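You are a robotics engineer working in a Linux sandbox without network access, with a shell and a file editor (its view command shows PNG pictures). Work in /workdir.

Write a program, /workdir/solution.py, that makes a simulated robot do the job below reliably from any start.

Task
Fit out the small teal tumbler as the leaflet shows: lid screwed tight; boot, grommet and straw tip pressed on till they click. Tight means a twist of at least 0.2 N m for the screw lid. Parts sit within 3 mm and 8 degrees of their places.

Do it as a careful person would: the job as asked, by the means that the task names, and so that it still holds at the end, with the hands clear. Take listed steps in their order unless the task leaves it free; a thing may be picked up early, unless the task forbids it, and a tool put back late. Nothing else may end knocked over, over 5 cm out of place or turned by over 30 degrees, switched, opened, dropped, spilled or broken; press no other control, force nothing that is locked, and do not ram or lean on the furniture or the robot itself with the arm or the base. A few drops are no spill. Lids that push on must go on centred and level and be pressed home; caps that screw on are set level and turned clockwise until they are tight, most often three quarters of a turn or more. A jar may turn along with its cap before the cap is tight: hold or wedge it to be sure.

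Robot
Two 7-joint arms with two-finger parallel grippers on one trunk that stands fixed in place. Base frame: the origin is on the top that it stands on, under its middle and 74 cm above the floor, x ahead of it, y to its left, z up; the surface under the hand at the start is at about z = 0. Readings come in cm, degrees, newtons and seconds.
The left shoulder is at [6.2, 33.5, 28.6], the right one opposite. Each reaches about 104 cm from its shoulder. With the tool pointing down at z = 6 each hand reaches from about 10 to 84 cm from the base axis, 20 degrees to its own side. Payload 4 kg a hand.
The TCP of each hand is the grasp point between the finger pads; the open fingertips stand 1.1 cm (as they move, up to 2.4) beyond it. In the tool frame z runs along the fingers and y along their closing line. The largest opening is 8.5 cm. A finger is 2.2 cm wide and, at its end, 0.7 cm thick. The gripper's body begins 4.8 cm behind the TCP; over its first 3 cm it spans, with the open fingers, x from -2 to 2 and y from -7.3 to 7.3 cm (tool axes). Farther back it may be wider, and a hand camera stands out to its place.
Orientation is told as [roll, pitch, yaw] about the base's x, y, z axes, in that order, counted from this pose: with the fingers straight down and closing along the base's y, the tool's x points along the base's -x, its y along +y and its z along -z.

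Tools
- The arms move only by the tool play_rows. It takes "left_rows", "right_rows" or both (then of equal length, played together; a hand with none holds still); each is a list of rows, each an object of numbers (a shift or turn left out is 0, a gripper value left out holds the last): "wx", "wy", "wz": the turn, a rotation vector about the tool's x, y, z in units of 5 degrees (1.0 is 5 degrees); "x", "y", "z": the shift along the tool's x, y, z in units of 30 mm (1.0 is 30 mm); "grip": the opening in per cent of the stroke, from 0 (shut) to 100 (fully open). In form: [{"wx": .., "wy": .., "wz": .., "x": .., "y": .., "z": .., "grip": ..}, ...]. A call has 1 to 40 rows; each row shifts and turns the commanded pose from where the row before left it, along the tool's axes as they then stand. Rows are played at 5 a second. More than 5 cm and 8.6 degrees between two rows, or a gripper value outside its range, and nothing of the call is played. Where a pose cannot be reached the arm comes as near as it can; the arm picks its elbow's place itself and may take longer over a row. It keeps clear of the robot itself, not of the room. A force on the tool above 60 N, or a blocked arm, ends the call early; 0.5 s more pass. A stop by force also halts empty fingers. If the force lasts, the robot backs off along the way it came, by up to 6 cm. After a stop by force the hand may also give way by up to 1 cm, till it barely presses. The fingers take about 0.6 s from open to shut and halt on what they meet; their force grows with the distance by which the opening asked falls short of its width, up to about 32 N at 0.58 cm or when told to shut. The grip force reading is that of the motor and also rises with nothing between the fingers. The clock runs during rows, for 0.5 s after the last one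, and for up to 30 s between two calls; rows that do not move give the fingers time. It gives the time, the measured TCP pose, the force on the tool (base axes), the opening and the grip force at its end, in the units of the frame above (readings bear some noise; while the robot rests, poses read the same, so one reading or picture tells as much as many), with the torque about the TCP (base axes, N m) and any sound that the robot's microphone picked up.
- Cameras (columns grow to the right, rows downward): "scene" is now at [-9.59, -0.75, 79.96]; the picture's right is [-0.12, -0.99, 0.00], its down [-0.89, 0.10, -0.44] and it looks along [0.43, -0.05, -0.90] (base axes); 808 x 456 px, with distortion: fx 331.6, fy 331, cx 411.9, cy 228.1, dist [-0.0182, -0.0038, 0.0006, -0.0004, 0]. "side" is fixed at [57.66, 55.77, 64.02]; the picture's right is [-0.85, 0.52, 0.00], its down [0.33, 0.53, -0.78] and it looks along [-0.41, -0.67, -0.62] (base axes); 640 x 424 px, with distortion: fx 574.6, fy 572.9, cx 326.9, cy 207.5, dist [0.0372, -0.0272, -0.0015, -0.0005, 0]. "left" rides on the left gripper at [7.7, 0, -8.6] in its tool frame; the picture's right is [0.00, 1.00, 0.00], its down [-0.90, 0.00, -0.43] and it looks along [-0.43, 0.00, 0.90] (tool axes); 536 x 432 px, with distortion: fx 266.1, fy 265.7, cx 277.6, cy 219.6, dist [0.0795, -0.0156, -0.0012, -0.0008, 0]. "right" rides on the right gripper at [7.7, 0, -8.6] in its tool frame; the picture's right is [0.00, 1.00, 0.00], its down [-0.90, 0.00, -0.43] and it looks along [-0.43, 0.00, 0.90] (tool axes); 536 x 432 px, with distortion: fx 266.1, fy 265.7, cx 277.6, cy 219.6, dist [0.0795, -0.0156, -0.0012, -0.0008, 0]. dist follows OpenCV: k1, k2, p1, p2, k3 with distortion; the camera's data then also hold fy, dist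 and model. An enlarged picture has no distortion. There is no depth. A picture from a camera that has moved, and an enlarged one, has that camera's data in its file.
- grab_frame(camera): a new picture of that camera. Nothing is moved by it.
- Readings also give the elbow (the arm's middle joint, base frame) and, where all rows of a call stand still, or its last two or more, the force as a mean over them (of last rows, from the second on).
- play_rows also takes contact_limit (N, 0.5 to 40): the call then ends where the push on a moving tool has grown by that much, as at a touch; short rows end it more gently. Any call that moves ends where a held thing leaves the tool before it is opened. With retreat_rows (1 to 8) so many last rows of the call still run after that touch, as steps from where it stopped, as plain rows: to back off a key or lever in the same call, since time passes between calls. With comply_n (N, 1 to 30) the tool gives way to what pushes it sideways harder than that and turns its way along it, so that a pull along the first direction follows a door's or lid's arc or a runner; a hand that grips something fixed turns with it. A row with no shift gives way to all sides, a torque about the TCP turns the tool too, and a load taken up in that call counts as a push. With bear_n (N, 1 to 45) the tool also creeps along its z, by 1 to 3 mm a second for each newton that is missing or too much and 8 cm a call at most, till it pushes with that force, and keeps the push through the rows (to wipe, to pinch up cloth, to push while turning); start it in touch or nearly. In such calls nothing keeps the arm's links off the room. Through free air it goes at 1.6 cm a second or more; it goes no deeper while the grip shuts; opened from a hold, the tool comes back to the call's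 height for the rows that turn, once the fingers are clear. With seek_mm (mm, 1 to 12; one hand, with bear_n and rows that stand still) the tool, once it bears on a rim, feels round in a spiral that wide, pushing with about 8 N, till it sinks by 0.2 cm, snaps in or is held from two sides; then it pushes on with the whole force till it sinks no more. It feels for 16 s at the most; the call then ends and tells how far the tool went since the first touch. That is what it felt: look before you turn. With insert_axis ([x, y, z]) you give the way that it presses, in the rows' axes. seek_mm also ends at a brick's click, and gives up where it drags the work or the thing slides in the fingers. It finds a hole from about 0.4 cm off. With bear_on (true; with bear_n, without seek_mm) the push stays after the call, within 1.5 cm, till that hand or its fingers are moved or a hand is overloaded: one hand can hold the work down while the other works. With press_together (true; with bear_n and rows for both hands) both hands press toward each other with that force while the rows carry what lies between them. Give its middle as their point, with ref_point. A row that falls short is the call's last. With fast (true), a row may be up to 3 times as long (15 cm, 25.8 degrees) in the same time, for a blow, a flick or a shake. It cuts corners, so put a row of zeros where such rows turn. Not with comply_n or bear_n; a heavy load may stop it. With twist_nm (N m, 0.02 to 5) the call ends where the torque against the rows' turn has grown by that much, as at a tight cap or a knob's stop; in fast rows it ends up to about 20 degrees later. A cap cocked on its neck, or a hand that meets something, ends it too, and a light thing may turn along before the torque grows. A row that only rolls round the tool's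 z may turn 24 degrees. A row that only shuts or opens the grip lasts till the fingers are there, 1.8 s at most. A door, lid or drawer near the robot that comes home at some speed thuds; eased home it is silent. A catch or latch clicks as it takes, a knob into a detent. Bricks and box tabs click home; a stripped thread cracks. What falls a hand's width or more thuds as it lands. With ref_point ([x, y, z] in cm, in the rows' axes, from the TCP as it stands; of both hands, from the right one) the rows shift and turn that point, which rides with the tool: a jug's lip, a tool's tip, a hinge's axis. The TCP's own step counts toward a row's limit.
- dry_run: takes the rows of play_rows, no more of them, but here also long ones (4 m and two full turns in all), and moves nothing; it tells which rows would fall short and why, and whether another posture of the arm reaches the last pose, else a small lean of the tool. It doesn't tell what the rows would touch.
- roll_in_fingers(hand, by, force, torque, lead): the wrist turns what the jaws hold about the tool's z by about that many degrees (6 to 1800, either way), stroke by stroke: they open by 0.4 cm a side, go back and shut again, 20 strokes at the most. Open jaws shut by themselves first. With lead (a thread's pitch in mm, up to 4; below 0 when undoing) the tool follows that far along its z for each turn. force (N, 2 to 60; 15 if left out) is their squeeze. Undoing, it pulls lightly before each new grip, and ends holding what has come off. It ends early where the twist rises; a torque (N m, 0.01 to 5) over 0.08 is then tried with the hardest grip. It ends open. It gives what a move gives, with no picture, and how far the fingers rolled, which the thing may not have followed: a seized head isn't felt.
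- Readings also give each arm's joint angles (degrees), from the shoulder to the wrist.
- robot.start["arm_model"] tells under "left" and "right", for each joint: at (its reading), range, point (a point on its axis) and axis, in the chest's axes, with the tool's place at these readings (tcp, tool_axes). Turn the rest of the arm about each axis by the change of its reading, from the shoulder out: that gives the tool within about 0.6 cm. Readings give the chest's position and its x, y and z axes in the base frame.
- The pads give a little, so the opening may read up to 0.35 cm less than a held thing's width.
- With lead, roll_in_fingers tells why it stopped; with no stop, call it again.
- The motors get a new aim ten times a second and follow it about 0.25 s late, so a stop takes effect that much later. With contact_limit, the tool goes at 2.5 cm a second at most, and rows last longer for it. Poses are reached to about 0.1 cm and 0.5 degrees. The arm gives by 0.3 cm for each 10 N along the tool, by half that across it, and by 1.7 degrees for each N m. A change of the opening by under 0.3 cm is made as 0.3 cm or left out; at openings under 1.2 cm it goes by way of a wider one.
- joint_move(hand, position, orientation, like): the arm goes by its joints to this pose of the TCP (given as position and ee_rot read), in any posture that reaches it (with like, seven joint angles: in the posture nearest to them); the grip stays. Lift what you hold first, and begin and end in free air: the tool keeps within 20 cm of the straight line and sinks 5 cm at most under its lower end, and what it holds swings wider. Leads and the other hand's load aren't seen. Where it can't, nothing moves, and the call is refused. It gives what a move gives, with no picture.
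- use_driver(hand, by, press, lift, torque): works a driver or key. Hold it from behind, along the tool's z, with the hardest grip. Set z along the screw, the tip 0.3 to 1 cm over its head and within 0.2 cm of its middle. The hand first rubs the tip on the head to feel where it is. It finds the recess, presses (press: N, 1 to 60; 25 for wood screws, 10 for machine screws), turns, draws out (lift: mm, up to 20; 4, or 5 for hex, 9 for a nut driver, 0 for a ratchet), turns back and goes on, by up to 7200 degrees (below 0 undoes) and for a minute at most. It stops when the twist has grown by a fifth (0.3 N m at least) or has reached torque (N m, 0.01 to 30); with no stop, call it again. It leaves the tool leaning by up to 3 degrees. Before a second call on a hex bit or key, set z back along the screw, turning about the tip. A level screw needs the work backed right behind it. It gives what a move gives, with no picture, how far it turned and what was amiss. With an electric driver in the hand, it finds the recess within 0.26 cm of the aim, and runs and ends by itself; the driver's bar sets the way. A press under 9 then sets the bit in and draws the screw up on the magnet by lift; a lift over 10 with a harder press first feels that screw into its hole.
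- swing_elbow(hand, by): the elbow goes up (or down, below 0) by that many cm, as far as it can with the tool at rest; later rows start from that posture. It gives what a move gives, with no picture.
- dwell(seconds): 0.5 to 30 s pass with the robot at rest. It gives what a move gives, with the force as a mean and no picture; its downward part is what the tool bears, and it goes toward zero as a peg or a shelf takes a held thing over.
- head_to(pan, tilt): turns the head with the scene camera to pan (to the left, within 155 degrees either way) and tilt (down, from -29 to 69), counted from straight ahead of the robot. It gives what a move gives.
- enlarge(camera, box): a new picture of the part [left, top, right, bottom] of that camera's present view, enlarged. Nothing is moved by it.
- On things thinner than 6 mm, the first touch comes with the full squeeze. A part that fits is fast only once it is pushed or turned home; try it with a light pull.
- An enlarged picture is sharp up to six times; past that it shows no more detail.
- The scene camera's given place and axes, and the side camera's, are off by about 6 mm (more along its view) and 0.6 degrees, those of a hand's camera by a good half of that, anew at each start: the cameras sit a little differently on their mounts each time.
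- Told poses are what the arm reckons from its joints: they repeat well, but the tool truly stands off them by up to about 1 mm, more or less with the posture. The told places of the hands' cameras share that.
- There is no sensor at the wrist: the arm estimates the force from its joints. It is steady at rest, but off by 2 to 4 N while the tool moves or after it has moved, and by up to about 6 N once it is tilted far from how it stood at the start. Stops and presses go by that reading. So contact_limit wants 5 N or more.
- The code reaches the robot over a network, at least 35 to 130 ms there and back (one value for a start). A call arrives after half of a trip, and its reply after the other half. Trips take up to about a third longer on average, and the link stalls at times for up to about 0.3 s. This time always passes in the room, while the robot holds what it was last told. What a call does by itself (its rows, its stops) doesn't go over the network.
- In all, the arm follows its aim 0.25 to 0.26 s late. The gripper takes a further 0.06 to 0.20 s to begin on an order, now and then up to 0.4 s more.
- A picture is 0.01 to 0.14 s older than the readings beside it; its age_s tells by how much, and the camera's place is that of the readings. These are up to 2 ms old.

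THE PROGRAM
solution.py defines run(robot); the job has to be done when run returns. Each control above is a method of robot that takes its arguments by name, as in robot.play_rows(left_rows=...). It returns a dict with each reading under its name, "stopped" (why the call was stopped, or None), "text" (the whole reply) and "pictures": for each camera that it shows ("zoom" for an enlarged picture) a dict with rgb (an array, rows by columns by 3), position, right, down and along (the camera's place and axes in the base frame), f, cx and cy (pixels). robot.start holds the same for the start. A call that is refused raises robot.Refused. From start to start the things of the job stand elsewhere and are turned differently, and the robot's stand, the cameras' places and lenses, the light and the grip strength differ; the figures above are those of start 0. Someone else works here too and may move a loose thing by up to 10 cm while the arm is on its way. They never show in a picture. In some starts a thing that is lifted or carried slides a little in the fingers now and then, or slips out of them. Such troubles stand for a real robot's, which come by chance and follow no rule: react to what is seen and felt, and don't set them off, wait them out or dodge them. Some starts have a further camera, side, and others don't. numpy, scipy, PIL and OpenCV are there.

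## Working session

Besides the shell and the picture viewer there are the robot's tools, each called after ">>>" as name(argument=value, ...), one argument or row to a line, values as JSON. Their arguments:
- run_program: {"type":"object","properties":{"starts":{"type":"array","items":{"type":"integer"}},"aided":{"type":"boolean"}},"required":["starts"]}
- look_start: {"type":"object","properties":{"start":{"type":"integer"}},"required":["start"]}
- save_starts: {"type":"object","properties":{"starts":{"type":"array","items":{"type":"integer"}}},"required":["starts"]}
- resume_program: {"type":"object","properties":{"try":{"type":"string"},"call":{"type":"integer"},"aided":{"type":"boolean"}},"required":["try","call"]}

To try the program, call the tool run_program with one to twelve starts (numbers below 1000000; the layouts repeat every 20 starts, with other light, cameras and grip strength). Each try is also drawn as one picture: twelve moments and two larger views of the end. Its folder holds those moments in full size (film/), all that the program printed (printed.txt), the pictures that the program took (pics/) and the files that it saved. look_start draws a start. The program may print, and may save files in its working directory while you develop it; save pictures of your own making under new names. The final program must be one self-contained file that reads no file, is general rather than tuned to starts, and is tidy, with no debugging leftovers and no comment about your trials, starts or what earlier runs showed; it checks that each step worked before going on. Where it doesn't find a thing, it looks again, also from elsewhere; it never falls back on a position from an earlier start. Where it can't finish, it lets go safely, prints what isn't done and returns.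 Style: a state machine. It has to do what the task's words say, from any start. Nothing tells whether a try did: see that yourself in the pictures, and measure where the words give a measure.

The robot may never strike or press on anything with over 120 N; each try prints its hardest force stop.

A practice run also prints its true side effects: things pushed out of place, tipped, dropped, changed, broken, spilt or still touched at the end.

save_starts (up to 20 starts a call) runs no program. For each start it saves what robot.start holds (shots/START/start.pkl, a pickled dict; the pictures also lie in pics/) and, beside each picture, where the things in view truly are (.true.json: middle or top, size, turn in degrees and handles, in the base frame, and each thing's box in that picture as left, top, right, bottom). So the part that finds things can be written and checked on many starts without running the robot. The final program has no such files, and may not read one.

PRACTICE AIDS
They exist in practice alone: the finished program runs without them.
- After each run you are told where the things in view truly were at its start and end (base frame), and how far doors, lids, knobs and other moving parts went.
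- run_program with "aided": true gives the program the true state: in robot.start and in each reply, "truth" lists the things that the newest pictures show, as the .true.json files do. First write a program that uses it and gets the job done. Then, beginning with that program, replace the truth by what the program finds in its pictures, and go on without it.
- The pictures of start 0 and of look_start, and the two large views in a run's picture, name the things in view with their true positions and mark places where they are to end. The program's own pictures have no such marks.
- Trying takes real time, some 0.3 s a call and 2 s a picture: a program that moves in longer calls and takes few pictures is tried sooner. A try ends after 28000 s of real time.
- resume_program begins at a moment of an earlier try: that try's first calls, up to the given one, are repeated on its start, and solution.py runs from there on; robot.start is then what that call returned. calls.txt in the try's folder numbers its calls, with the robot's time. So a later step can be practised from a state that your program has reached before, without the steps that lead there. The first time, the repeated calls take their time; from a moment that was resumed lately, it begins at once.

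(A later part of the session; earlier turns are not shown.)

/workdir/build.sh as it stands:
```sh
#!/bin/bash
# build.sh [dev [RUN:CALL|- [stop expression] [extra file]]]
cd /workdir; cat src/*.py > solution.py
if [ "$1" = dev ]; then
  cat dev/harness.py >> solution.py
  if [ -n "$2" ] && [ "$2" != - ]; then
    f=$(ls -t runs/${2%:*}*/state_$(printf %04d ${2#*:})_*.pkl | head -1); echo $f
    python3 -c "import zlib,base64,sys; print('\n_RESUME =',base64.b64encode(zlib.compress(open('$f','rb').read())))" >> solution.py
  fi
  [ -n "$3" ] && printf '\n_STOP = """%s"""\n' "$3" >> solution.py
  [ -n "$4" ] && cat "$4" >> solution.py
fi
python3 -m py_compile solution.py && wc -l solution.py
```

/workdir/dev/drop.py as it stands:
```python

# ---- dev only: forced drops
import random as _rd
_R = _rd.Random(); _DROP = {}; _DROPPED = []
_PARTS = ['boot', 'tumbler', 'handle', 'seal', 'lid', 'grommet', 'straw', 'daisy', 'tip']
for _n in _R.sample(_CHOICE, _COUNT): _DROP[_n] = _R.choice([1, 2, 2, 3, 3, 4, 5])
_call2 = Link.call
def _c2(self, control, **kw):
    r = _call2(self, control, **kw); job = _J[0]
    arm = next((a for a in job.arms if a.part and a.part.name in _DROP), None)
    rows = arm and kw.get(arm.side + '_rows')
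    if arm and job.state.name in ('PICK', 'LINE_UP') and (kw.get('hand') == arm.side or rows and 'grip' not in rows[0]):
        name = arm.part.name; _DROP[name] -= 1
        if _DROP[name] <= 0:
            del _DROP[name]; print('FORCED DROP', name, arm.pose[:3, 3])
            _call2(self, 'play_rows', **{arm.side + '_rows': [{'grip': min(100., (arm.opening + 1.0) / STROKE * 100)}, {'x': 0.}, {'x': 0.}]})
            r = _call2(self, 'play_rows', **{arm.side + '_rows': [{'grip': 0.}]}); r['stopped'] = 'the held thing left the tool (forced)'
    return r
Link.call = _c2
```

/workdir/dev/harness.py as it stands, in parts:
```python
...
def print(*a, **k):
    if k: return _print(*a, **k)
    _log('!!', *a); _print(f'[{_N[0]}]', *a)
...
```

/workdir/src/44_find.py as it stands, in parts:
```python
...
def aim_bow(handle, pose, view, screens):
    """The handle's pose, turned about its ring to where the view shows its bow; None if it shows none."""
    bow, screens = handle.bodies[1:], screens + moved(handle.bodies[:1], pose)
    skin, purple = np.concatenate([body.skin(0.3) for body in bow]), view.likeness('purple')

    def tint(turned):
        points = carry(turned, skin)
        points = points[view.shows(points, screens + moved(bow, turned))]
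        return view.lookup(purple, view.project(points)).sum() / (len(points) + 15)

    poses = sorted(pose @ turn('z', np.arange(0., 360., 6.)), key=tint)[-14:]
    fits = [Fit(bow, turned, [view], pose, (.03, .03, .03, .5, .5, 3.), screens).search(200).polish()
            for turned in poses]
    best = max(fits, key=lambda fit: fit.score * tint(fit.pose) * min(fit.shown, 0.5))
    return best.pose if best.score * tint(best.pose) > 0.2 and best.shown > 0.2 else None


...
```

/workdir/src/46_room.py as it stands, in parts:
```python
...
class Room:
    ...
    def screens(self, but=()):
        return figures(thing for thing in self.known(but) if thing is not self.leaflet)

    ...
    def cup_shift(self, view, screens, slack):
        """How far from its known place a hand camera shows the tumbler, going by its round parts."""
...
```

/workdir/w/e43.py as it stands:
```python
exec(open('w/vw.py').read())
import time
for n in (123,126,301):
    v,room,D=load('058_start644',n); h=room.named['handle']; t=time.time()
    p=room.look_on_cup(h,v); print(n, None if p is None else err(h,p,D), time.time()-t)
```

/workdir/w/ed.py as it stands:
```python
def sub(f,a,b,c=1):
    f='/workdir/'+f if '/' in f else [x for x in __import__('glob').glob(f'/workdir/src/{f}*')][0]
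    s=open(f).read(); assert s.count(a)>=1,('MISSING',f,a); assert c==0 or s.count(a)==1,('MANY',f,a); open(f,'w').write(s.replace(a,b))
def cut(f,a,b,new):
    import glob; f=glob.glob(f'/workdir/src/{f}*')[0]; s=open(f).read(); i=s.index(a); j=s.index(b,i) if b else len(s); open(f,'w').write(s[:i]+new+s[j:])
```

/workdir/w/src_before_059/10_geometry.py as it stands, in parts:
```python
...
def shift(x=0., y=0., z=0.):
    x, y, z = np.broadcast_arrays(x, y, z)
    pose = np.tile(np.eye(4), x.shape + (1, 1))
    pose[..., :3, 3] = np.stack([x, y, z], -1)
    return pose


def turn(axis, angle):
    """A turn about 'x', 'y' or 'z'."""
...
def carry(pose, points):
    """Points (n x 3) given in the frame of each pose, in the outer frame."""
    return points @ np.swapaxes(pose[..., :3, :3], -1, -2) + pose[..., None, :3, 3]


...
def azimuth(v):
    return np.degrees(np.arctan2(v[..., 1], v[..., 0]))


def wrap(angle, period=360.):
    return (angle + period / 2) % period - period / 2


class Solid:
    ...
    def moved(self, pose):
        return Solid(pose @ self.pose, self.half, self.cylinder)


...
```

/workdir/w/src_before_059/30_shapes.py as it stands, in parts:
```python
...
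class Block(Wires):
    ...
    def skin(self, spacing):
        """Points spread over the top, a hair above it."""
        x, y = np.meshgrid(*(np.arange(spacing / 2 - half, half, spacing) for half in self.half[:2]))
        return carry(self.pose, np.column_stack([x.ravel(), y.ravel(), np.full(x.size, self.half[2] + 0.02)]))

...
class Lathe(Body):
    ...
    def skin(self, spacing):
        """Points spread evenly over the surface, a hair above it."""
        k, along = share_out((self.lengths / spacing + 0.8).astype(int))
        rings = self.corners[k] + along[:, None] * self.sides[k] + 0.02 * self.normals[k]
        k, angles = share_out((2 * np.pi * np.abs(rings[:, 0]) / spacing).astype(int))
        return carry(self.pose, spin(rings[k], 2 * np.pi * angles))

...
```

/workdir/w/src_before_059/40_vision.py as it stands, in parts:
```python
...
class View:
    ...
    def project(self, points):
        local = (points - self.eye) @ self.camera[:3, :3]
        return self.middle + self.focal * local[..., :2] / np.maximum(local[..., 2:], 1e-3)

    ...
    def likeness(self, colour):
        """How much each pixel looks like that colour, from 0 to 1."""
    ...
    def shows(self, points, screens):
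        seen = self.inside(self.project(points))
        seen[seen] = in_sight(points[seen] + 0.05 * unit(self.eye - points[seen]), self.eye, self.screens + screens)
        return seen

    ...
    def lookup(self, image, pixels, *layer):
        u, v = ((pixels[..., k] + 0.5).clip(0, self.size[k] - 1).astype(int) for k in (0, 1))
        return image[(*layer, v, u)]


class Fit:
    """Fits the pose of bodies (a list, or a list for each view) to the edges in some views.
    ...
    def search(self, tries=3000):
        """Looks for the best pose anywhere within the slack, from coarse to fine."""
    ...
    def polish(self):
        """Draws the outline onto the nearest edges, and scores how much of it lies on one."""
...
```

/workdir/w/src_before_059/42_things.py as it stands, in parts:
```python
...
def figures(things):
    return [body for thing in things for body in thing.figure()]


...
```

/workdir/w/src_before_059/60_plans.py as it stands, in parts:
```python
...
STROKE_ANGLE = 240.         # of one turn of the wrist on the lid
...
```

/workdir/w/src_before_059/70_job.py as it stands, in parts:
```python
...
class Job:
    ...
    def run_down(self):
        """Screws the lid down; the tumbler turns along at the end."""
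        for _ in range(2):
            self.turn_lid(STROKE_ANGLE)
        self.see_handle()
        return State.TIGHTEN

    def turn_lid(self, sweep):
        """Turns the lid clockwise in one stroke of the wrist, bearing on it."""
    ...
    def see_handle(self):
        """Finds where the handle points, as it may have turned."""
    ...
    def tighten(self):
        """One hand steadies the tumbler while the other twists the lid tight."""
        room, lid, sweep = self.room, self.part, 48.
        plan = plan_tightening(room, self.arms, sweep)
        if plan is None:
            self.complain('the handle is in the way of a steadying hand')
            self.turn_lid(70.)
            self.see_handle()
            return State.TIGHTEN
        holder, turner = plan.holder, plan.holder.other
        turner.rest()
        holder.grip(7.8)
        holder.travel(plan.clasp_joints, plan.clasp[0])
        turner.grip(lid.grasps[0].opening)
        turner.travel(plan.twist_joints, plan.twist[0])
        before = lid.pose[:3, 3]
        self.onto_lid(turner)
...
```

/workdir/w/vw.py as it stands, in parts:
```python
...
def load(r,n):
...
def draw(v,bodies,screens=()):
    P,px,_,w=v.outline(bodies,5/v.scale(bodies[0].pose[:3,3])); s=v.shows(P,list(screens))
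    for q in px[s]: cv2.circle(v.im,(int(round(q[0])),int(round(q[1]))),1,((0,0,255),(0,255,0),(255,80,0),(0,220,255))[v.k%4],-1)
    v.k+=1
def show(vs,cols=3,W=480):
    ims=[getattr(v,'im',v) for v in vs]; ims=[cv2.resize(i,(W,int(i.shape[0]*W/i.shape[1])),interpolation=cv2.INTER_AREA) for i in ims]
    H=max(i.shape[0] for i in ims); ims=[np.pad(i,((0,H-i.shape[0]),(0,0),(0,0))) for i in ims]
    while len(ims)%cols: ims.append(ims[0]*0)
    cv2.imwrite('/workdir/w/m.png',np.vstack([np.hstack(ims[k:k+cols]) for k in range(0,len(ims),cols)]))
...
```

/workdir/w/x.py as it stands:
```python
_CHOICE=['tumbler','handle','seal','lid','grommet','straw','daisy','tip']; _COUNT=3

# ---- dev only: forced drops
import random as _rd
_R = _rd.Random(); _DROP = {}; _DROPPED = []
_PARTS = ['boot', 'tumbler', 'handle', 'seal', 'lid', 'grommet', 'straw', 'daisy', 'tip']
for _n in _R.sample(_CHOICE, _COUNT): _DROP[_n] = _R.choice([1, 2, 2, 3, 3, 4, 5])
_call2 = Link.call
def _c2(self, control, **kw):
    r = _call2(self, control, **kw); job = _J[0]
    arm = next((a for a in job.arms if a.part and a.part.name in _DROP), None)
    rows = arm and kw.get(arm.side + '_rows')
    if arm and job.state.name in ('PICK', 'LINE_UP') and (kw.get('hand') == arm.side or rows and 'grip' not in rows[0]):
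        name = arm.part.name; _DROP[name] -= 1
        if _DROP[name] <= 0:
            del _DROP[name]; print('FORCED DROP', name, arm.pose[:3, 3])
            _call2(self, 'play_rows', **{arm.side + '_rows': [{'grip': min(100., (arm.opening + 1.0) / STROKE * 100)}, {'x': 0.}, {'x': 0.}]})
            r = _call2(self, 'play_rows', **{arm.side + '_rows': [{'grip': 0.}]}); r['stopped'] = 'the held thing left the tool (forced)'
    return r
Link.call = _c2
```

```bash
cd /workdir && cat > w/e45.py <<'E'
exec(open('w/vw.py').read())
vs=[]
for n in (249,254,262):
    v,room,D=load('058_start652',n); h=room.named['handle']; t=D['truth']['ring handle']; print(t, h.pose[:3,3], azimuth(h.pose[:3,0]))
    pose=shift(*h.pose[:3,3])@turn('z',t['yaw']); screens=room.screens([h])+moved(h.bodies[:1],pose)
    bow=h.bodies[1:]; skin=np.concatenate([b.skin(.3) for b in bow]); purple=v.likeness('purple')
    pts=carry(pose,skin); s=v.shows(pts,screens+moved(bow,pose)); 
    f=Fit(bow,pose,[v],pose,(.03,.03,.03,.5,.5,3.),screens).search(200).polish()
    print(s.sum(),v.lookup(purple,v.project(pts[s])).sum()/(s.sum()+15),f.score,f.shown)
    draw(v,moved(bow,f.pose),screens); vs.append(v); vs.append(np.dstack([(purple*255).astype(np.uint8)]*3))
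show(vs[::2]+vs[1::2],3,480)
E
python3 w/e45.py
```

```text
{'name': 'ring handle', 'centre': [23.4, -1.3, 8.4], 'size': [9.1, 6.2, 6.6], 'yaw': -162.0, 'tilt': 0, 'foot_top_z': [5.1, 11.7], 'n': 249} [24.75 -0.78 11.1 ] 104.14053039484715
124 0.2012738500927259 0.42194091352938734 0.9723756906077348
{'name': 'ring handle', 'centre': [23.4, -1.3, 8.4], 'size': [9.1, 6.2, 6.6], 'yaw': -162.0, 'tilt': 0, 'foot_top_z': [5.1, 11.7], 'n': 254} [24.75 -0.78 11.1 ] -135.85946960515287
133 0.48788862886909645 0.48729155981246863 0.9512195121951219
{'name': 'ring handle', 'centre': [23.4, -1.3, 8.4], 'size': [9.1, 6.2, 6.6], 'yaw': -162.0, 'tilt': 0, 'foot_top_z': [5.1, 11.7], 'n': 262} [24.75 -0.78 11.1 ] -15.859469605152892
0 0.0 0.0 0.0
```

View /workdir/w/m.png

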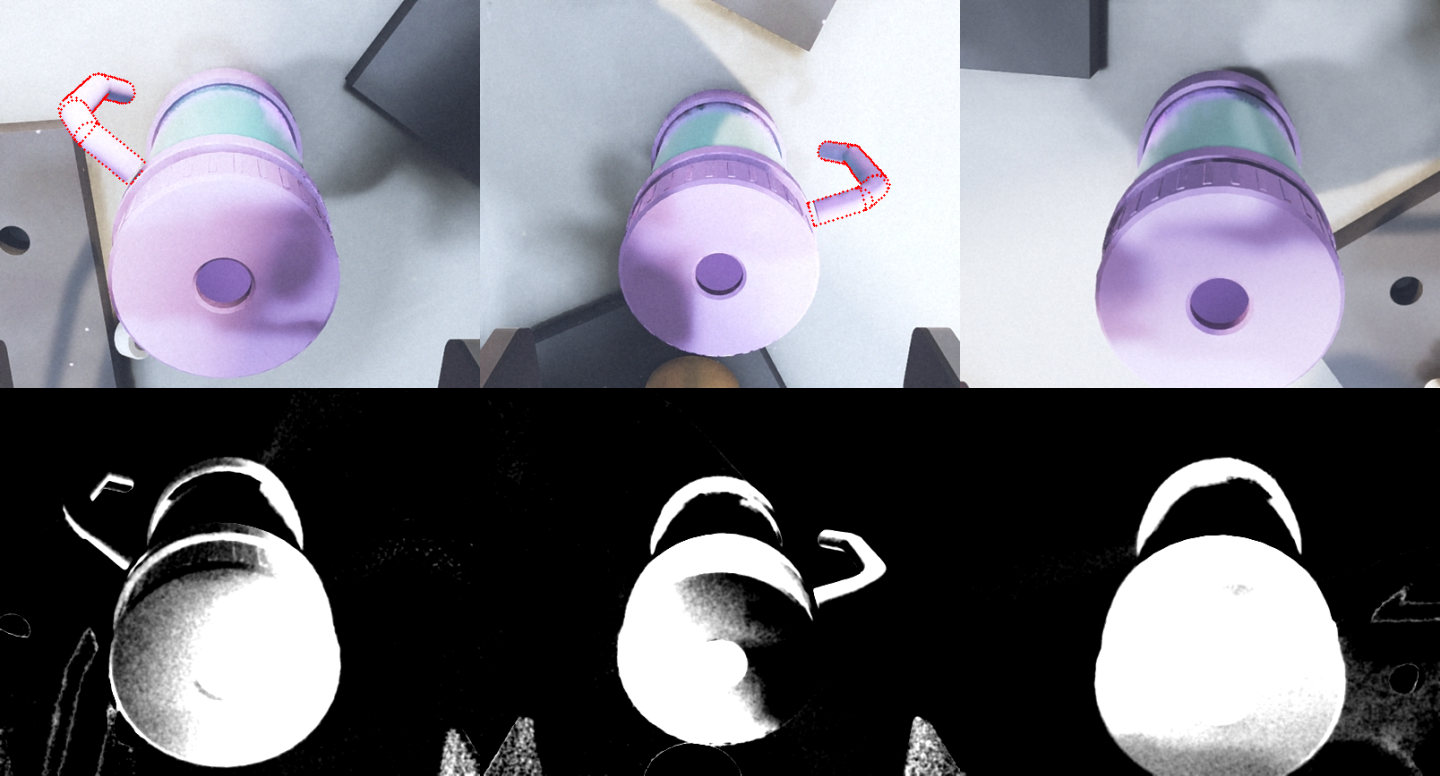

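```bash
cd /workdir && cat > w/e46.py <<'E'
exec(open('w/vw.py').read())
import re,random
from multiprocessing import Pool
jobs=[]
for f in sorted(glob.glob('runs/05[0-8]*/log.txt')):
    st=''; L=open(f).read().split('\n'); last=None
    for i,l in enumerate(L):
        if l.startswith('== '): st=l.split()[1:3]; k=0
        m=re.match(r'  (\d+) enlarge (left|right)',l)
        if m and 'cup_shift' in L[i+1]:
            k+=1
            if st[0] in('run_down','tighten') or st[0]=='check' and st[1] in('straw','daisy') and k>1: jobs.append((f.split('/')[1],int(m[1])))
print(len(jobs))
def one(j):
    try: view,room,D=load(*j)
    except Exception: return None
    handle=room.named['handle']; t=D['truth'].get('ring handle')
    if not t: return None
    pose=room.cup_shift(view,[],.4)@handle.pose
    bow, screens = handle.bodies[1:], room.screens([handle]) + moved(handle.bodies[:1], pose)
    skin, purple = np.concatenate([body.skin(0.3) for body in bow]), view.likeness('purple')
    def tint(turned):
        points = carry(turned, skin)
        points = points[view.shows(points, screens + moved(bow, turned))]
        return view.lookup(purple, view.project(points)).sum() / (len(points) + 15)
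    poses = sorted(pose @ turn('z', np.arange(0., 360., 6.)), key=tint)[-14:]
    fits = [Fit(bow, turned, [view], pose, (.03, .03, .03, .5, .5, 3.), screens).search(200).polish() for turned in poses]
    rows=[(f.score,tint(f.pose),f.shown,wrap(azimuth(f.pose[:3,0])-t['yaw'])) for f in fits]
    return j,rows
with Pool(2) as p: R=[r for r in p.map(one,jobs) if r]
pickle.dump(R,open('w/bows.pkl','wb'))
E
timeout 560 python3 w/e46.py; cat > w/e47.py <<'E'
import pickle,numpy as np
np.set_printoptions(precision=2,suppress=True,linewidth=200)
R=pickle.load(open('w/bows.pkl','rb')); good=[];bad=[];rival=[]
for j,rows in R:
    rows=np.array(rows); b=rows[np.argmax(rows[:,0]*rows[:,1]*np.minimum(rows[:,2],.5))]
    (good if abs(b[3])<8 else bad).append((round(b[0]*b[1],2),j,b))
    w=rows[(np.abs(rows[:,3])>20)&(rows[:,2]>.2)]
    if len(w): w=w[np.argmax(w[:,0]*w[:,1])]; rival.append((round(w[0]*w[1],2),j,w))
print(len(good),len(bad))
for g in sorted(good,key=lambda x:x[0])[:12]: print('good',g)
for g in sorted(bad,key=lambda x:-x[0])[:12]: print('bad',g)
for g in sorted(rival,key=lambda x:-x[0])[:12]: print('rival',g)
E
python3 w/e47.py
```

```text
165multiprocessing.pool.RemoteTraceback: 
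"""
Traceback (most recent call last):
  File "/workdir/w/e46.py", line 19, in one
    pose=room.cup_shift(view,[],.4)@handle.pose
         ~~~~~~~~~~~~~~^^^^^^^^^^^^
  File "/workdir/src/46_room.py", line 163, in cup_shift
    raise Trouble('the tumbler is not where it was')
Trouble: the tumbler is not where it was
"""

The above exception was the direct cause of the following exception:

Traceback (most recent call last):
  File "/workdir/w/e46.py", line 30, in <module>
    with Pool(2) as p: R=[r for r in p.map(one,jobs) if r]
                                     ~~~~~^^^^^^^^^^
Trouble: the tumbler is not where it was
Traceback (most recent call last):
  File "/workdir/w/e47.py", line 3, in <module>
    R=pickle.load(open('w/bows.pkl','rb')); good=[];bad=[];rival=[]
                  ~~~~^^^^^^^^^^^^^^^^^^^
FileNotFoundError: [Errno 2] No such file or directory: 'w/bows.pkl'
```

```bash
cd /workdir && python3 - <<'E'
s=open('w/e46.py').read()
s=s.replace("    pose=room.cup_shift(view,[],.4)@handle.pose\n","    try: pose=room.cup_shift(view,figures(p for p in room.parts if not p.fitted and p.pose is not None),.4)@handle.pose\n    except Trouble: return None\n")
open('w/e46.py','w').write(s)
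E
timeout 560 python3 w/e46.py;python3 w/e47.py
```

```text
165
164 1
good (np.float64(0.07), ('058_start652', 249), array([ 0.41,  0.17,  1.  , -0.62]))
good (np.float64(0.17), ('058_start655', 393), array([ 0.42,  0.41,  0.47, -1.  ]))
good (np.float64(0.18), ('052_start540', 247), array([0.34, 0.54, 0.37, 1.08]))
good (np.float64(0.19), ('055_start584', 489), array([ 0.34,  0.56,  0.3 , -0.72]))
good (np.float64(0.19), ('058_start652', 254), array([0.5 , 0.37, 0.98, 0.89]))
good (np.float64(0.22), ('058_start652', 407), array([0.48, 0.46, 1.  , 0.47]))
good (np.float64(0.24), ('058_start652', 477), array([0.46, 0.51, 1.  , 0.78]))
good (np.float64(0.28), ('058_start652', 384), array([0.54, 0.52, 1.  , 0.64]))
good (np.float64(0.29), ('054_start569', 301), array([0.64, 0.46, 0.88, 0.34]))
good (np.float64(0.29), ('054_start572', 380), array([0.57, 0.51, 0.88, 0.43]))
good (np.float64(0.29), ('057_start631', 244), array([ 0.62,  0.47,  0.9 , -0.02]))
good (np.float64(0.32), ('054_start560', 272), array([0.6 , 0.52, 0.9 , 0.34]))
bad (np.float64(0.04), ('058_start652', 262), array([ 0.15,  0.29,  0.7 , 69.18]))
rival (np.float64(0.22), ('057_start618', 215), array([   0.46,    0.49,    0.22, -148.85]))
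rival (np.float64(0.2), ('057_start617', 224), array([  0.47,   0.43,   0.21, -64.62]))
rival (np.float64(0.15), ('052_start555', 240), array([   0.38,    0.4 ,    0.24, -145.91]))
rival (np.float64(0.13), ('057_start635', 246), array([   0.33,    0.4 ,    0.21, -147.44]))
rival (np.float64(0.11), ('057_start615', 274), array([  0.33,   0.32,   0.24, -66.59]))
rival (np.float64(0.1), ('055_start584', 408), array([   0.48,    0.2 ,    0.3 , -135.65]))
rival (np.float64(0.1), ('057_start616', 235), array([ 0.24,  0.41,  1.  , 56.34]))
rival (np.float64(0.08), ('054_start565', 521), array([ 0.23,  0.36,  1.  , 39.96]))
rival (np.float64(0.08), ('054_start567', 599), array([ 0.2 ,  0.4 ,  0.81, 30.77]))
rival (np.float64(0.07), ('055_start584', 489), array([   0.19,    0.35,    1.  , -147.01]))
rival (np.float64(0.07), ('057_start619', 204), array([ 0.18,  0.39,  1.  , 57.5 ]))
rival (np.float64(0.06), ('054_start560', 666), array([ 0.19,  0.31,  0.67, 46.27]))
```

```bash
cd /workdir && python3 - <<'E'
exec(open('w/ed.py').read())
sub('44','''    best = max(fits, key=lambda fit: fit.score * tint(fit.pose) * min(fit.shown, 0.5))
    return best.pose if best.score * tint(best.pose) > 0.2 and best.shown > 0.2 else None
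''','''    merits = [fit.score * tint(fit.pose) * min(2 * fit.shown, 1.) for fit in fits]
    return fits[np.argmax(merits)].pose if max(merits) > 0.12 else None
''')
sub('70','''            self.turn_lid(STROKE_ANGLE)
        self.see_handle()
''','''            self.turn_lid(STROKE_ANGLE)
''')
sub('70','''        room, lid, sweep = self.room, self.part, 48.
''','''        room, lid, sweep = self.room, self.part, 48.
        self.see_handle()
''')
sub('70','''            self.turn_lid(70.)
            self.see_handle()
''','''            self.turn_lid(70.)
''')
E
python3 w/e43.py; (echo "_CHOICE=['handle','handle','seal','lid','grommet','straw','daisy','tip']; _CHOICE=['handle','seal','lid','grommet','straw','daisy','tip']; _COUNT=3"; cat dev/drop.py) > w/x.py; ./build.sh dev - "" w/x.py
```

```text
123 handle err [0.11 0.09 0.13] tilt 21/21 11.366450548171997
126 handle err [0.11 0.1  0.12] tilt 21/21 10.98266887664795
301 handle err [0.2  0.13 0.16] tilt 21/21 11.31618857383728
2701 solution.py
```

>>> run_program(
  starts=[660,661,663,665,666,669,673,676,678,679],
  aided=true,
)

```text
start 660: the program ran to its end; ended at 1178 s after 710 calls; force stops 0; side effects: none; picture: runs/060_start660/film.png
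truly, at the start (base frame, cm): silicone boot middle [21.5, -1.5, 1.3], turned -82.0 degrees; ring handle middle [23.3, 15.6, 5.9], turned -69.0 degrees; seal ring middle [20.2, 25.0, 2.9], turned -69.0 degrees; drinking straw middle [32.9, -24.4, 9.1], turned -108.0 degrees; daisy topper middle [23.8, -16.8, 3.2], turned -108.0 degrees; small teal tumbler middle [35.5, 17.6, 4.6], turned -57.0 degrees; screw lid middle [32.1, -15.8, 2.8], turned -73.0 degrees; straw grommet middle [25.5, -11.6, 2.0], turned -108.0 degrees; straw tip middle [22.1, -22.1, 3.9], turned -108.0 degrees; tumbler leaflet middle [54.3, -0.3, 13.3], turned -91.0 degrees; cup parts board middle [27.6, 21.1, 4.6], turned -69.0 degrees; mica tub middle [61.5, -62.0, 3.5], turned -74.0 degrees; lid parts board middle [29.5, -18.6, 1.7], turned -108.0 degrees
truly, at the end (base frame, cm): silicone boot middle [21.3, -1.6, 1.3], turned -125.0 degrees; ring handle middle [19.9, -1.9, 8.4], turned -166.0 degrees; seal ring middle [21.3, -1.6, 12.9], turned 19.0 degrees; drinking straw middle [21.3, -1.6, 10.1], turned -111.0 degrees; daisy topper middle [21.3, -1.6, 15.3], turned -46.0 degrees; small teal tumbler middle [21.3, -1.6, 6.8], turned -165.0 degrees; screw lid middle [21.3, -1.6, 12.8], turned 92.0 degrees; straw grommet middle [21.3, -1.6, 14.0], turned -133.0 degrees; straw tip middle [21.3, -1.6, 19.4], turned -159.0 degrees
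[99] FORCED DROP handle [27.58  5.61 19.91]
[101] handle: the left arm was stopped: the held thing left the tool (forced)
[198] seal: it catches on the way in
[209] seal: it catches on the way in
[221] seal: it catches on the way in
[232] seal: it catches on the way in
[243] seal: it catches on the way in
[270] seal: the left arm was stopped: stopped (left hand): the held thing left the tool; the commanded pose is now the measured one
[502] FORCED DROP straw [21.25 -1.43 37.03]
[504] straw: the right arm was stopped: the held thing left the tool (forced)
[544] FORCED DROP daisy [21.16 -1.37 25.74]
[546] daisy: the left arm was stopped: the held thing left the tool (forced)
[571] daisy: it sits askew
[580] daisy: it sits askew
[649] tip: it catches on the way in
[661] tip: it catches on the way in
[710] The tumbler is fitted out.
cpu 135

start 661: the program ran to its end; ended at 825 s after 516 calls; force stops 0; side effects: none; picture: runs/060_start661/film.png
truly, at the start (base frame, cm): silicone boot middle [25.3, 5.5, 1.3], turned -111.0 degrees; ring handle middle [24.3, 23.9, 5.9], turned -94.0 degrees; seal ring middle [25.5, 33.8, 2.9], turned -94.0 degrees; drinking straw middle [29.7, -18.2, 9.1], turned -106.0 degrees; daisy topper middle [20.4, -10.9, 3.2], turned -106.0 degrees; small teal tumbler middle [38.4, 32.6, 4.6], turned -98.0 degrees; screw lid middle [28.3, -9.7, 2.8], turned -141.0 degrees; straw grommet middle [21.9, -5.6, 2.0], turned -106.0 degrees; straw tip middle [18.9, -16.2, 3.9], turned -106.0 degrees; tumbler leaflet middle [54.2, 3.2, 13.3], turned -92.0 degrees; lid parts board middle [26.2, -12.5, 1.7], turned -106.0 degrees; cup parts board middle [30.5, 27.1, 4.6], turned -94.0 degrees
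truly, at the end (base frame, cm): silicone boot middle [25.8, 5.5, 1.3], turned -159.0 degrees; ring handle middle [24.4, 5.2, 8.4], turned -168.0 degrees; seal ring middle [25.8, 5.5, 12.9], turned 176.0 degrees; drinking straw middle [25.8, 5.6, 10.1], turned -165.0 degrees; daisy topper middle [25.8, 5.5, 15.3], turned -107.0 degrees; small teal tumbler middle [25.8, 5.5, 6.8], turned 12.0 degrees; screw lid middle [25.8, 5.5, 12.8], turned 69.0 degrees; straw grommet middle [25.8, 5.5, 14.0], turned -91.0 degrees; straw tip middle [25.8, 5.5, 19.3], turned -46.0 degrees
[134] FORCED DROP seal [25.43  7.59 20.4 ]
[136] seal: it slipped out of the fingers
[154] seal: it sits askew
[162] seal: it sits askew
[300] FORCED DROP grommet [23.51 -0.6  20.  ]
[302] grommet: the left arm was stopped: the held thing left the tool (forced)
[366] FORCED DROP straw [25.79  5.52 37.01]
[368] straw: the left arm was stopped: the held thing left the tool (forced)
[516] The tumbler is fitted out.
cpu 96

start 663: the program ran to its end; ended at 1100 s after 646 calls; force stops 0; side effects: none; picture: runs/060_start663/film.png
truly, at the start (base frame, cm): silicone boot middle [18.8, -4.2, 1.3], turned -89.0 degrees; ring handle middle [20.4, 12.2, 5.9], turned -86.0 degrees; seal ring middle [20.2, 22.1, 2.9], turned -86.0 degrees; drinking straw middle [28.6, -28.1, 9.1], turned -106.0 degrees; daisy topper middle [19.2, -20.8, 3.2], turned -106.0 degrees; small teal tumbler middle [35.3, 10.7, 4.6], turned -6.0 degrees; screw lid middle [36.0, -15.6, 2.2], turned -9.0 degrees; straw grommet middle [20.7, -15.5, 2.0], turned -106.0 degrees; straw tip middle [17.7, -26.1, 3.9], turned -106.0 degrees; tumbler leaflet middle [51.0, -2.0, 13.3], turned -92.0 degrees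; cup parts board middle [26.1, 16.3, 4.6], turned -86.0 degrees; lid parts board middle [25.0, -22.5, 1.7], turned -106.0 degrees; mica tub middle [56.5, -67.0, 3.5], turned -74.0 degrees
truly, at the end (base frame, cm): silicone boot middle [19.3, -4.7, 1.3], turned -137.0 degrees; ring handle middle [17.9, -5.0, 8.4], turned -168.0 degrees; seal ring middle [19.3, -4.7, 12.9], turned -71.0 degrees; drinking straw middle [19.3, -4.7, 10.1], turned -62.0 degrees; daisy topper middle [19.3, -4.7, 15.3], turned -108.0 degrees; small teal tumbler middle [19.3, -4.7, 6.8], turned 178.0 degrees; screw lid middle [19.3, -4.7, 12.8], turned -146.0 degrees; straw grommet middle [19.3, -4.7, 14.0], turned -98.0 degrees; straw tip middle [19.3, -4.7, 19.3], turned -75.0 degrees
[147] FORCED DROP seal [22.14 22.02  9.33]
[149] seal: it slipped out of the fingers
[213] FORCED DROP lid [ 32.86 -15.54  11.06]
[215] lid: the right arm was stopped: the held thing left the tool (forced)
[401] straw: it lies elsewhere
[404] straw: it lies elsewhere
[417] straw: the right arm was stopped: stopped (right hand): the held thing left the tool; the commanded pose is now the measured one
[442] FORCED DROP straw [25.97 -9.02 34.26]
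[444] straw: the right arm was stopped: the held thing left the tool (forced)
[469] straw: the fingers missed the straw
[646] The tumbler is fitted out.
cpu 125

start 665: the program ran to its end; ended at 1031 s after 602 calls; force stops 0; side effects: none; picture: runs/060_start665/film.png
truly, at the start (base frame, cm): silicone boot middle [23.6, -3.1, 1.3], turned -78.0 degrees; ring handle middle [22.9, 13.4, 5.9], turned -89.0 degrees; seal ring middle [23.1, 23.3, 2.9], turned -89.0 degrees; drinking straw middle [32.5, -26.0, 9.1], turned -98.0 degrees; daisy topper middle [22.2, -20.0, 3.2], turned -98.0 degrees; small teal tumbler middle [32.0, 22.1, 4.6], turned -40.0 degrees; screw lid middle [34.2, -13.4, 2.8], turned 58.0 degrees; straw grommet middle [23.0, -14.5, 2.0], turned -98.0 degrees; straw tip middle [21.4, -25.4, 3.9], turned -98.0 degrees; tumbler leaflet middle [53.7, -3.3, 13.3], turned -85.0 degrees; cup parts board middle [28.8, 17.2, 4.6], turned -89.0 degrees; lid parts board middle [28.2, -20.8, 1.7], turned -98.0 degrees; mica tub middle [61.5, -62.0, 3.5], turned -74.0 degrees
truly, at the end (base frame, cm): silicone boot middle [23.7, -2.8, 1.3], turned -123.0 degrees; ring handle middle [22.5, -3.5, 8.4], turned -150.0 degrees; seal ring middle [23.8, -2.8, 12.9], turned -76.0 degrees; drinking straw middle [23.8, -2.9, 10.1], turned -1.0 degrees; daisy topper middle [23.7, -2.8, 15.3], turned -90.0 degrees; small teal tumbler middle [23.7, -2.8, 6.8], turned 104.0 degrees; screw lid middle [23.7, -2.8, 12.8], turned -71.0 degrees; straw grommet middle [23.7, -2.8, 14.0], turned -122.0 degrees; straw tip middle [23.8, -2.8, 19.3], turned 149.0 degrees
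[180] lid: it catches on the way in
[191] lid: it catches on the way in
[325] FORCED DROP straw [ 32.38 -25.97  22.03]
[327] straw: it slipped out of the fingers
[394] FORCED DROP daisy [23.51 -2.77 25.76]
[396] daisy: it slipped out of the fingers
[422] daisy: it sits askew
[434] daisy: it sits askew
[480] FORCED DROP tip [ 21.28 -25.42   9.79]
[482] tip: it slipped out of the fingers
[602] The tumbler is fitted out.
cpu 133

start 666: the program ran to its end; ended at 1199 s after 686 calls; force stops 0; side effects: none; picture: runs/060_start666/film.png
truly, at the start (base frame, cm): silicone boot middle [21.7, -7.6, 1.3], turned -69.0 degrees; ring handle middle [23.1, 10.5, 5.9], turned -80.0 degrees; seal ring middle [21.9, 20.4, 2.9], turned -80.0 degrees; drinking straw middle [33.7, -30.0, 9.1], turned -89.0 degrees; daisy topper middle [22.6, -25.8, 3.2], turned -89.0 degrees; small teal tumbler middle [33.4, 12.0, 4.6], turned 23.0 degrees; screw lid middle [30.1, -22.4, 2.8], turned -62.0 degrees; straw grommet middle [22.4, -20.3, 2.0], turned -89.0 degrees; straw tip middle [22.7, -31.3, 3.9], turned -89.0 degrees; tumbler leaflet middle [52.8, -10.6, 13.3], turned -90.0 degrees; mica tub middle [61.5, -67.0, 3.5], turned -75.0 degrees; lid parts board middle [28.6, -25.6, 1.7], turned -89.0 degrees; cup parts board middle [28.4, 15.2, 4.6], turned -80.0 degrees
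truly, at the end (base frame, cm): silicone boot middle [21.6, -7.9, 1.3], turned -114.0 degrees; ring handle middle [20.4, -7.1, 8.4], turned 146.0 degrees; seal ring middle [21.7, -7.9, 12.9], turned -67.0 degrees; drinking straw middle [21.7, -7.9, 10.1], turned -19.0 degrees; daisy topper middle [21.5, -7.9, 15.3], turned -93.0 degrees; small teal tumbler middle [21.6, -7.9, 6.8], turned -179.0 degrees; screw lid middle [21.6, -7.9, 12.8], turned 162.0 degrees; straw grommet middle [21.6, -7.9, 14.0], turned -90.0 degrees; straw tip middle [21.6, -7.9, 19.3], turned -91.0 degrees
[106] FORCED DROP handle [21.52 -7.78 19.09]
[108] handle: the left arm was stopped: the held thing left the tool (forced)
[127] handle: it is not seen in its place
[130] handle: it is not seen in its place
[159] handle: the left hand fell short: out of reach
[419] FORCED DROP straw [ 33.69 -30.08  22.03]
[421] straw: it slipped out of the fingers
[456] straw: it catches on the way in
[530] FORCED DROP tip [21.54 -8.09 26.73]
[532] tip: the left arm was stopped: the held thing left the tool (forced)
[550] tip: it is not seen in its place
[553] tip: it is not seen in its place
[630] tip: it catches on the way in
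[686] The tumbler is fitted out.
cpu 254

start 669: the program ran to its end; ended at 1158 s after 672 calls; force stops 0; side effects: none; picture: runs/060_start669/film.png
truly, at the start (base frame, cm): silicone boot middle [26.7, -0.7, 1.3], turned -74.0 degrees; ring handle middle [26.1, 17.6, 5.9], turned -97.0 degrees; seal ring middle [27.8, 27.4, 2.9], turned -97.0 degrees; drinking straw middle [35.9, -26.9, 9.1], turned -101.0 degrees; daisy topper middle [25.9, -20.5, 3.2], turned -101.0 degrees; small teal tumbler middle [37.3, 16.2, 4.6], turned -46.0 degrees; screw lid middle [40.2, -20.8, 2.8], turned 122.0 degrees; straw grommet middle [26.9, -15.1, 2.0], turned -101.0 degrees; straw tip middle [24.9, -25.9, 3.9], turned -101.0 degrees; tumbler leaflet middle [61.5, 12.9, 13.3], turned -92.0 degrees; cup parts board middle [32.5, 20.5, 4.6], turned -97.0 degrees; mica tub middle [66.5, -62.0, 3.5], turned -74.0 degrees; lid parts board middle [31.8, -21.6, 1.7], turned -101.0 degrees
truly, at the end (base frame, cm): silicone boot middle [26.5, -0.2, 1.3], turned -129.0 degrees; ring handle middle [25.2, 0.3, 8.4], turned 159.0 degrees; seal ring middle [26.6, -0.3, 12.9], turned -112.0 degrees; drinking straw middle [26.5, -0.3, 10.1], turned -12.0 degrees; daisy topper middle [26.5, -0.2, 15.3], turned 100.0 degrees; small teal tumbler middle [26.5, -0.2, 6.8], turned -21.0 degrees; screw lid middle [26.5, -0.2, 12.8], turned 0.0 degrees; straw grommet middle [26.5, -0.2, 14.0], turned -75.0 degrees; straw tip middle [26.5, 0.0, 19.4], turned 45.0 degrees
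[70] tumbler: it catches on the way in
[119] FORCED DROP handle [16.47  8.13 16.67]
[121] handle: the left arm was stopped: the held thing left the tool (forced)
[428] FORCED DROP daisy [26.68 -0.12 25.81]
[430] daisy: it slipped out of the fingers
[456] daisy: it sits askew
[472] daisy: it sits askew
[522] FORCED DROP tip [ 24.89 -25.58   9.78]
[524] tip: it slipped out of the fingers
[672] The tumbler is fitted out.
cpu 148

start 673: the program ran to its end; ended at 971 s after 592 calls; force stops 0; side effects: none; picture: runs/060_start673/film.png
truly, at the start (base frame, cm): silicone boot middle [23.0, -0.5, 1.3], turned -86.0 degrees; ring handle middle [25.4, 15.1, 5.9], turned -98.0 degrees; seal ring middle [27.3, 24.8, 2.9], turned -98.0 degrees; drinking straw middle [29.9, -26.0, 9.1], turned -106.0 degrees; daisy topper middle [20.6, -18.6, 3.2], turned -106.0 degrees; small teal tumbler middle [34.5, 16.4, 4.6], turned 143.0 degrees; screw lid middle [35.3, -20.6, 2.8], turned 114.0 degrees; straw grommet middle [22.1, -13.4, 2.0], turned -106.0 degrees; straw tip middle [19.1, -23.9, 3.9], turned -106.0 degrees; tumbler leaflet middle [55.6, 1.3, 13.3], turned -89.0 degrees; mica tub middle [61.5, -62.0, 3.5], turned -74.0 degrees; lid parts board middle [26.4, -20.3, 1.7], turned -106.0 degrees; cup parts board middle [31.9, 17.9, 4.6], turned -98.0 degrees
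truly, at the end (base frame, cm): silicone boot middle [23.4, -0.5, 1.3], turned -130.0 degrees; ring handle middle [21.9, -0.6, 8.4], turned -179.0 degrees; seal ring middle [23.3, -0.5, 12.9], turned -97.0 degrees; drinking straw middle [23.5, -0.5, 10.1], turned 31.0 degrees; daisy topper middle [23.4, -0.5, 15.3], turned -119.0 degrees; small teal tumbler middle [23.4, -0.5, 6.8], turned -119.0 degrees; screw lid middle [23.4, -0.5, 12.8], turned -4.0 degrees; straw grommet middle [23.4, -0.5, 14.0], turned -152.0 degrees; straw tip middle [23.5, -0.5, 19.3], turned -61.0 degrees
[107] FORCED DROP handle [23.21 -0.64 19.12]
[109] handle: it slipped out of the fingers
[127] handle: it sits askew
[130] handle: it sits askew
[133] handle: it has moved
[151] handle: it sits askew
[154] handle: it sits askew
[200] FORCED DROP seal [28.84 23.39 16.34]
[202] seal: the right arm was stopped: the held thing left the tool (forced)
[399] FORCED DROP straw [ 31.04 -12.92  29.44]
[401] straw: the right arm was stopped: the held thing left the tool (forced)
[592] The tumbler is fitted out.
cpu 152

start 676: the program ran to its end; ended at 975 s after 583 calls; force stops 0; side effects: none; picture: runs/060_start676/film.png
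truly, at the start (base frame, cm): silicone boot middle [25.0, -3.6, 1.3], turned -81.0 degrees; ring handle middle [22.5, 20.0, 5.9], turned -117.0 degrees; seal ring middle [27.4, 28.6, 2.9], turned -117.0 degrees; drinking straw middle [33.2, -23.3, 9.1], turned -89.0 degrees; daisy topper middle [22.2, -19.0, 3.2], turned -89.0 degrees; small teal tumbler middle [33.3, 14.3, 4.6], turned -22.0 degrees; screw lid middle [34.2, -11.9, 2.8], turned 17.0 degrees; straw grommet middle [22.1, -13.5, 2.0], turned -89.0 degrees; straw tip middle [22.3, -24.5, 3.9], turned -89.0 degrees; tumbler leaflet middle [56.4, -4.3, 13.3], turned -92.0 degrees; cup parts board middle [29.5, 20.6, 4.6], turned -117.0 degrees; lid parts board middle [28.2, -18.9, 1.7], turned -89.0 degrees
truly, at the end (base frame, cm): silicone boot middle [25.1, -3.4, 1.3], turned -125.0 degrees; ring handle middle [23.7, -3.8, 8.4], turned -164.0 degrees; seal ring middle [25.2, -3.4, 12.9], turned -99.0 degrees; drinking straw middle [25.1, -3.3, 10.1], turned 81.0 degrees; daisy topper middle [25.1, -3.4, 15.3], turned -103.0 degrees; small teal tumbler middle [25.1, -3.4, 6.8], turned -13.0 degrees; screw lid middle [25.1, -3.4, 12.8], turned -119.0 degrees; straw grommet middle [25.1, -3.4, 14.0], turned -91.0 degrees; straw tip middle [25.1, -3.3, 19.3], turned -135.0 degrees
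[99] FORCED DROP handle [23.09 21.18 14.16]
[101] handle: it slipped out of the fingers
[205] lid: it has moved
[230] FORCED DROP lid [ 31.02 -17.52   8.33]
[232] lid: it slipped out of the fingers
[406] FORCED DROP straw [29.97 -8.4  37.31]
[408] straw: the right arm was stopped: the held thing left the tool (forced)
[583] The tumbler is fitted out.
cpu 122

start 678: the program ran to its end; ended at 1673 s after 815 calls; force stops 0; side effects: none; picture: runs/060_start678/film.png
truly, at the start (base frame, cm): silicone boot middle [30.8, -1.5, 1.3], turned -94.0 degrees; ring handle middle [31.5, 11.0, 5.9], turned -86.0 degrees; seal ring middle [31.3, 20.9, 2.9], turned -86.0 degrees; drinking straw middle [35.6, -28.8, 9.1], turned -105.0 degrees; daisy topper middle [26.2, -21.6, 3.2], turned -105.0 degrees; small teal tumbler middle [41.3, 12.0, 4.6], turned -70.0 degrees; screw lid middle [34.7, -17.6, 2.8], turned 107.0 degrees; straw grommet middle [27.7, -16.3, 2.0], turned -105.0 degrees; straw tip middle [24.7, -26.9, 3.9], turned -105.0 degrees; tumbler leaflet middle [60.8, -6.3, 13.3], turned -91.0 degrees; cup parts board middle [37.2, 15.1, 4.6], turned -86.0 degrees; lid parts board middle [32.0, -23.2, 1.7], turned -105.0 degrees
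truly, at the end (base frame, cm): silicone boot middle [30.7, -2.2, 1.3], turned -134.0 degrees; ring handle middle [29.3, -2.4, 8.4], turned -171.0 degrees; seal ring middle [30.7, -2.1, 12.9], turned -152.0 degrees; drinking straw middle [30.7, -2.1, 10.1], turned -70.0 degrees; daisy topper middle [30.8, -2.2, 15.3], turned -53.0 degrees; small teal tumbler middle [30.7, -2.2, 6.8], turned -158.0 degrees; screw lid middle [30.7, -2.2, 12.8], turned -28.0 degrees; straw grommet middle [30.7, -2.2, 14.0], turned -93.0 degrees; straw tip middle [30.8, -2.2, 19.4], turned -131.0 degrees
[98] handle: the left arm was stopped: stopped (left hand): the held thing left the tool; the commanded pose is now the measured one
[116] handle: it lies elsewhere
[125] handle: it is not where it was seen
[152] handle: it lies elsewhere
[156] handle: it is not where it was seen
[183] handle: it is not where it was seen
[268] handle: the right arm finds no free way
[421] FORCED DROP lid [31.18 -1.91 20.34]
[423] lid: the left arm was stopped: the held thing left the tool (forced)
[558] FORCED DROP straw [ 35.48 -28.75  20.98]
[560] straw: the right hand fell short: the held thing left the tool (forced)
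[658] FORCED DROP tip [31.2  -2.02 26.75]
[660] tip: it slipped out of the fingers
[679] tip: it is not seen in its place
[682] tip: it is not seen in its place
[813] The tumbler is fitted out.
cpu 456

start 679: the program ran to its end; ended at 939 s after 554 calls; force stops 0; side effects: none; picture: runs/060_start679/film.png
truly, at the start (base frame, cm): silicone boot middle [25.6, -1.2, 1.3], turned -61.0 degrees; ring handle middle [21.0, 18.7, 5.9], turned -102.0 degrees; seal ring middle [23.6, 28.3, 2.9], turned -102.0 degrees; drinking straw middle [34.3, -23.5, 9.1], turned -89.0 degrees; daisy topper middle [23.2, -19.2, 3.2], turned -89.0 degrees; small teal tumbler middle [33.9, 14.5, 4.6], turned -57.0 degrees; screw lid middle [31.6, -11.9, 2.8], turned 166.0 degrees; straw grommet middle [23.1, -13.7, 2.0], turned -89.0 degrees; straw tip middle [23.3, -24.7, 3.9], turned -89.0 degrees; tumbler leaflet middle [54.3, 1.4, 13.3], turned -84.0 degrees; lid parts board middle [29.2, -19.1, 1.7], turned -89.0 degrees; cup parts board middle [27.6, 21.1, 4.6], turned -102.0 degrees
truly, at the end (base frame, cm): silicone boot middle [25.8, -1.5, 1.3], turned -102.0 degrees; ring handle middle [24.3, -2.0, 8.4], turned -162.0 degrees; seal ring middle [25.8, -1.5, 12.9], turned -99.0 degrees; drinking straw middle [25.8, -1.4, 10.1], turned -46.0 degrees; daisy topper middle [25.8, -1.5, 15.3], turned 138.0 degrees; small teal tumbler middle [25.8, -1.5, 6.8], turned -170.0 degrees; screw lid middle [25.8, -1.5, 12.8], turned 33.0 degrees; straw grommet middle [25.8, -1.5, 14.0], turned -90.0 degrees; straw tip middle [25.8, -1.5, 19.4], turned -129.0 degrees
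[186] FORCED DROP lid [25.63 -1.26 20.26]
[188] lid: it slipped out of the fingers
[323] FORCED DROP straw [25.75 -1.56 33.82]
[325] straw: it slipped out of the fingers
[364] FORCED DROP daisy [ 24.9  -11.03  23.16]
[366] daisy: the left arm was stopped: the held thing left the tool (forced)
[435] daisy: no petal points along the handle
[452] daisy: no petal points along the handle
[554] The tumbler is fitted out.
cpu 106
```

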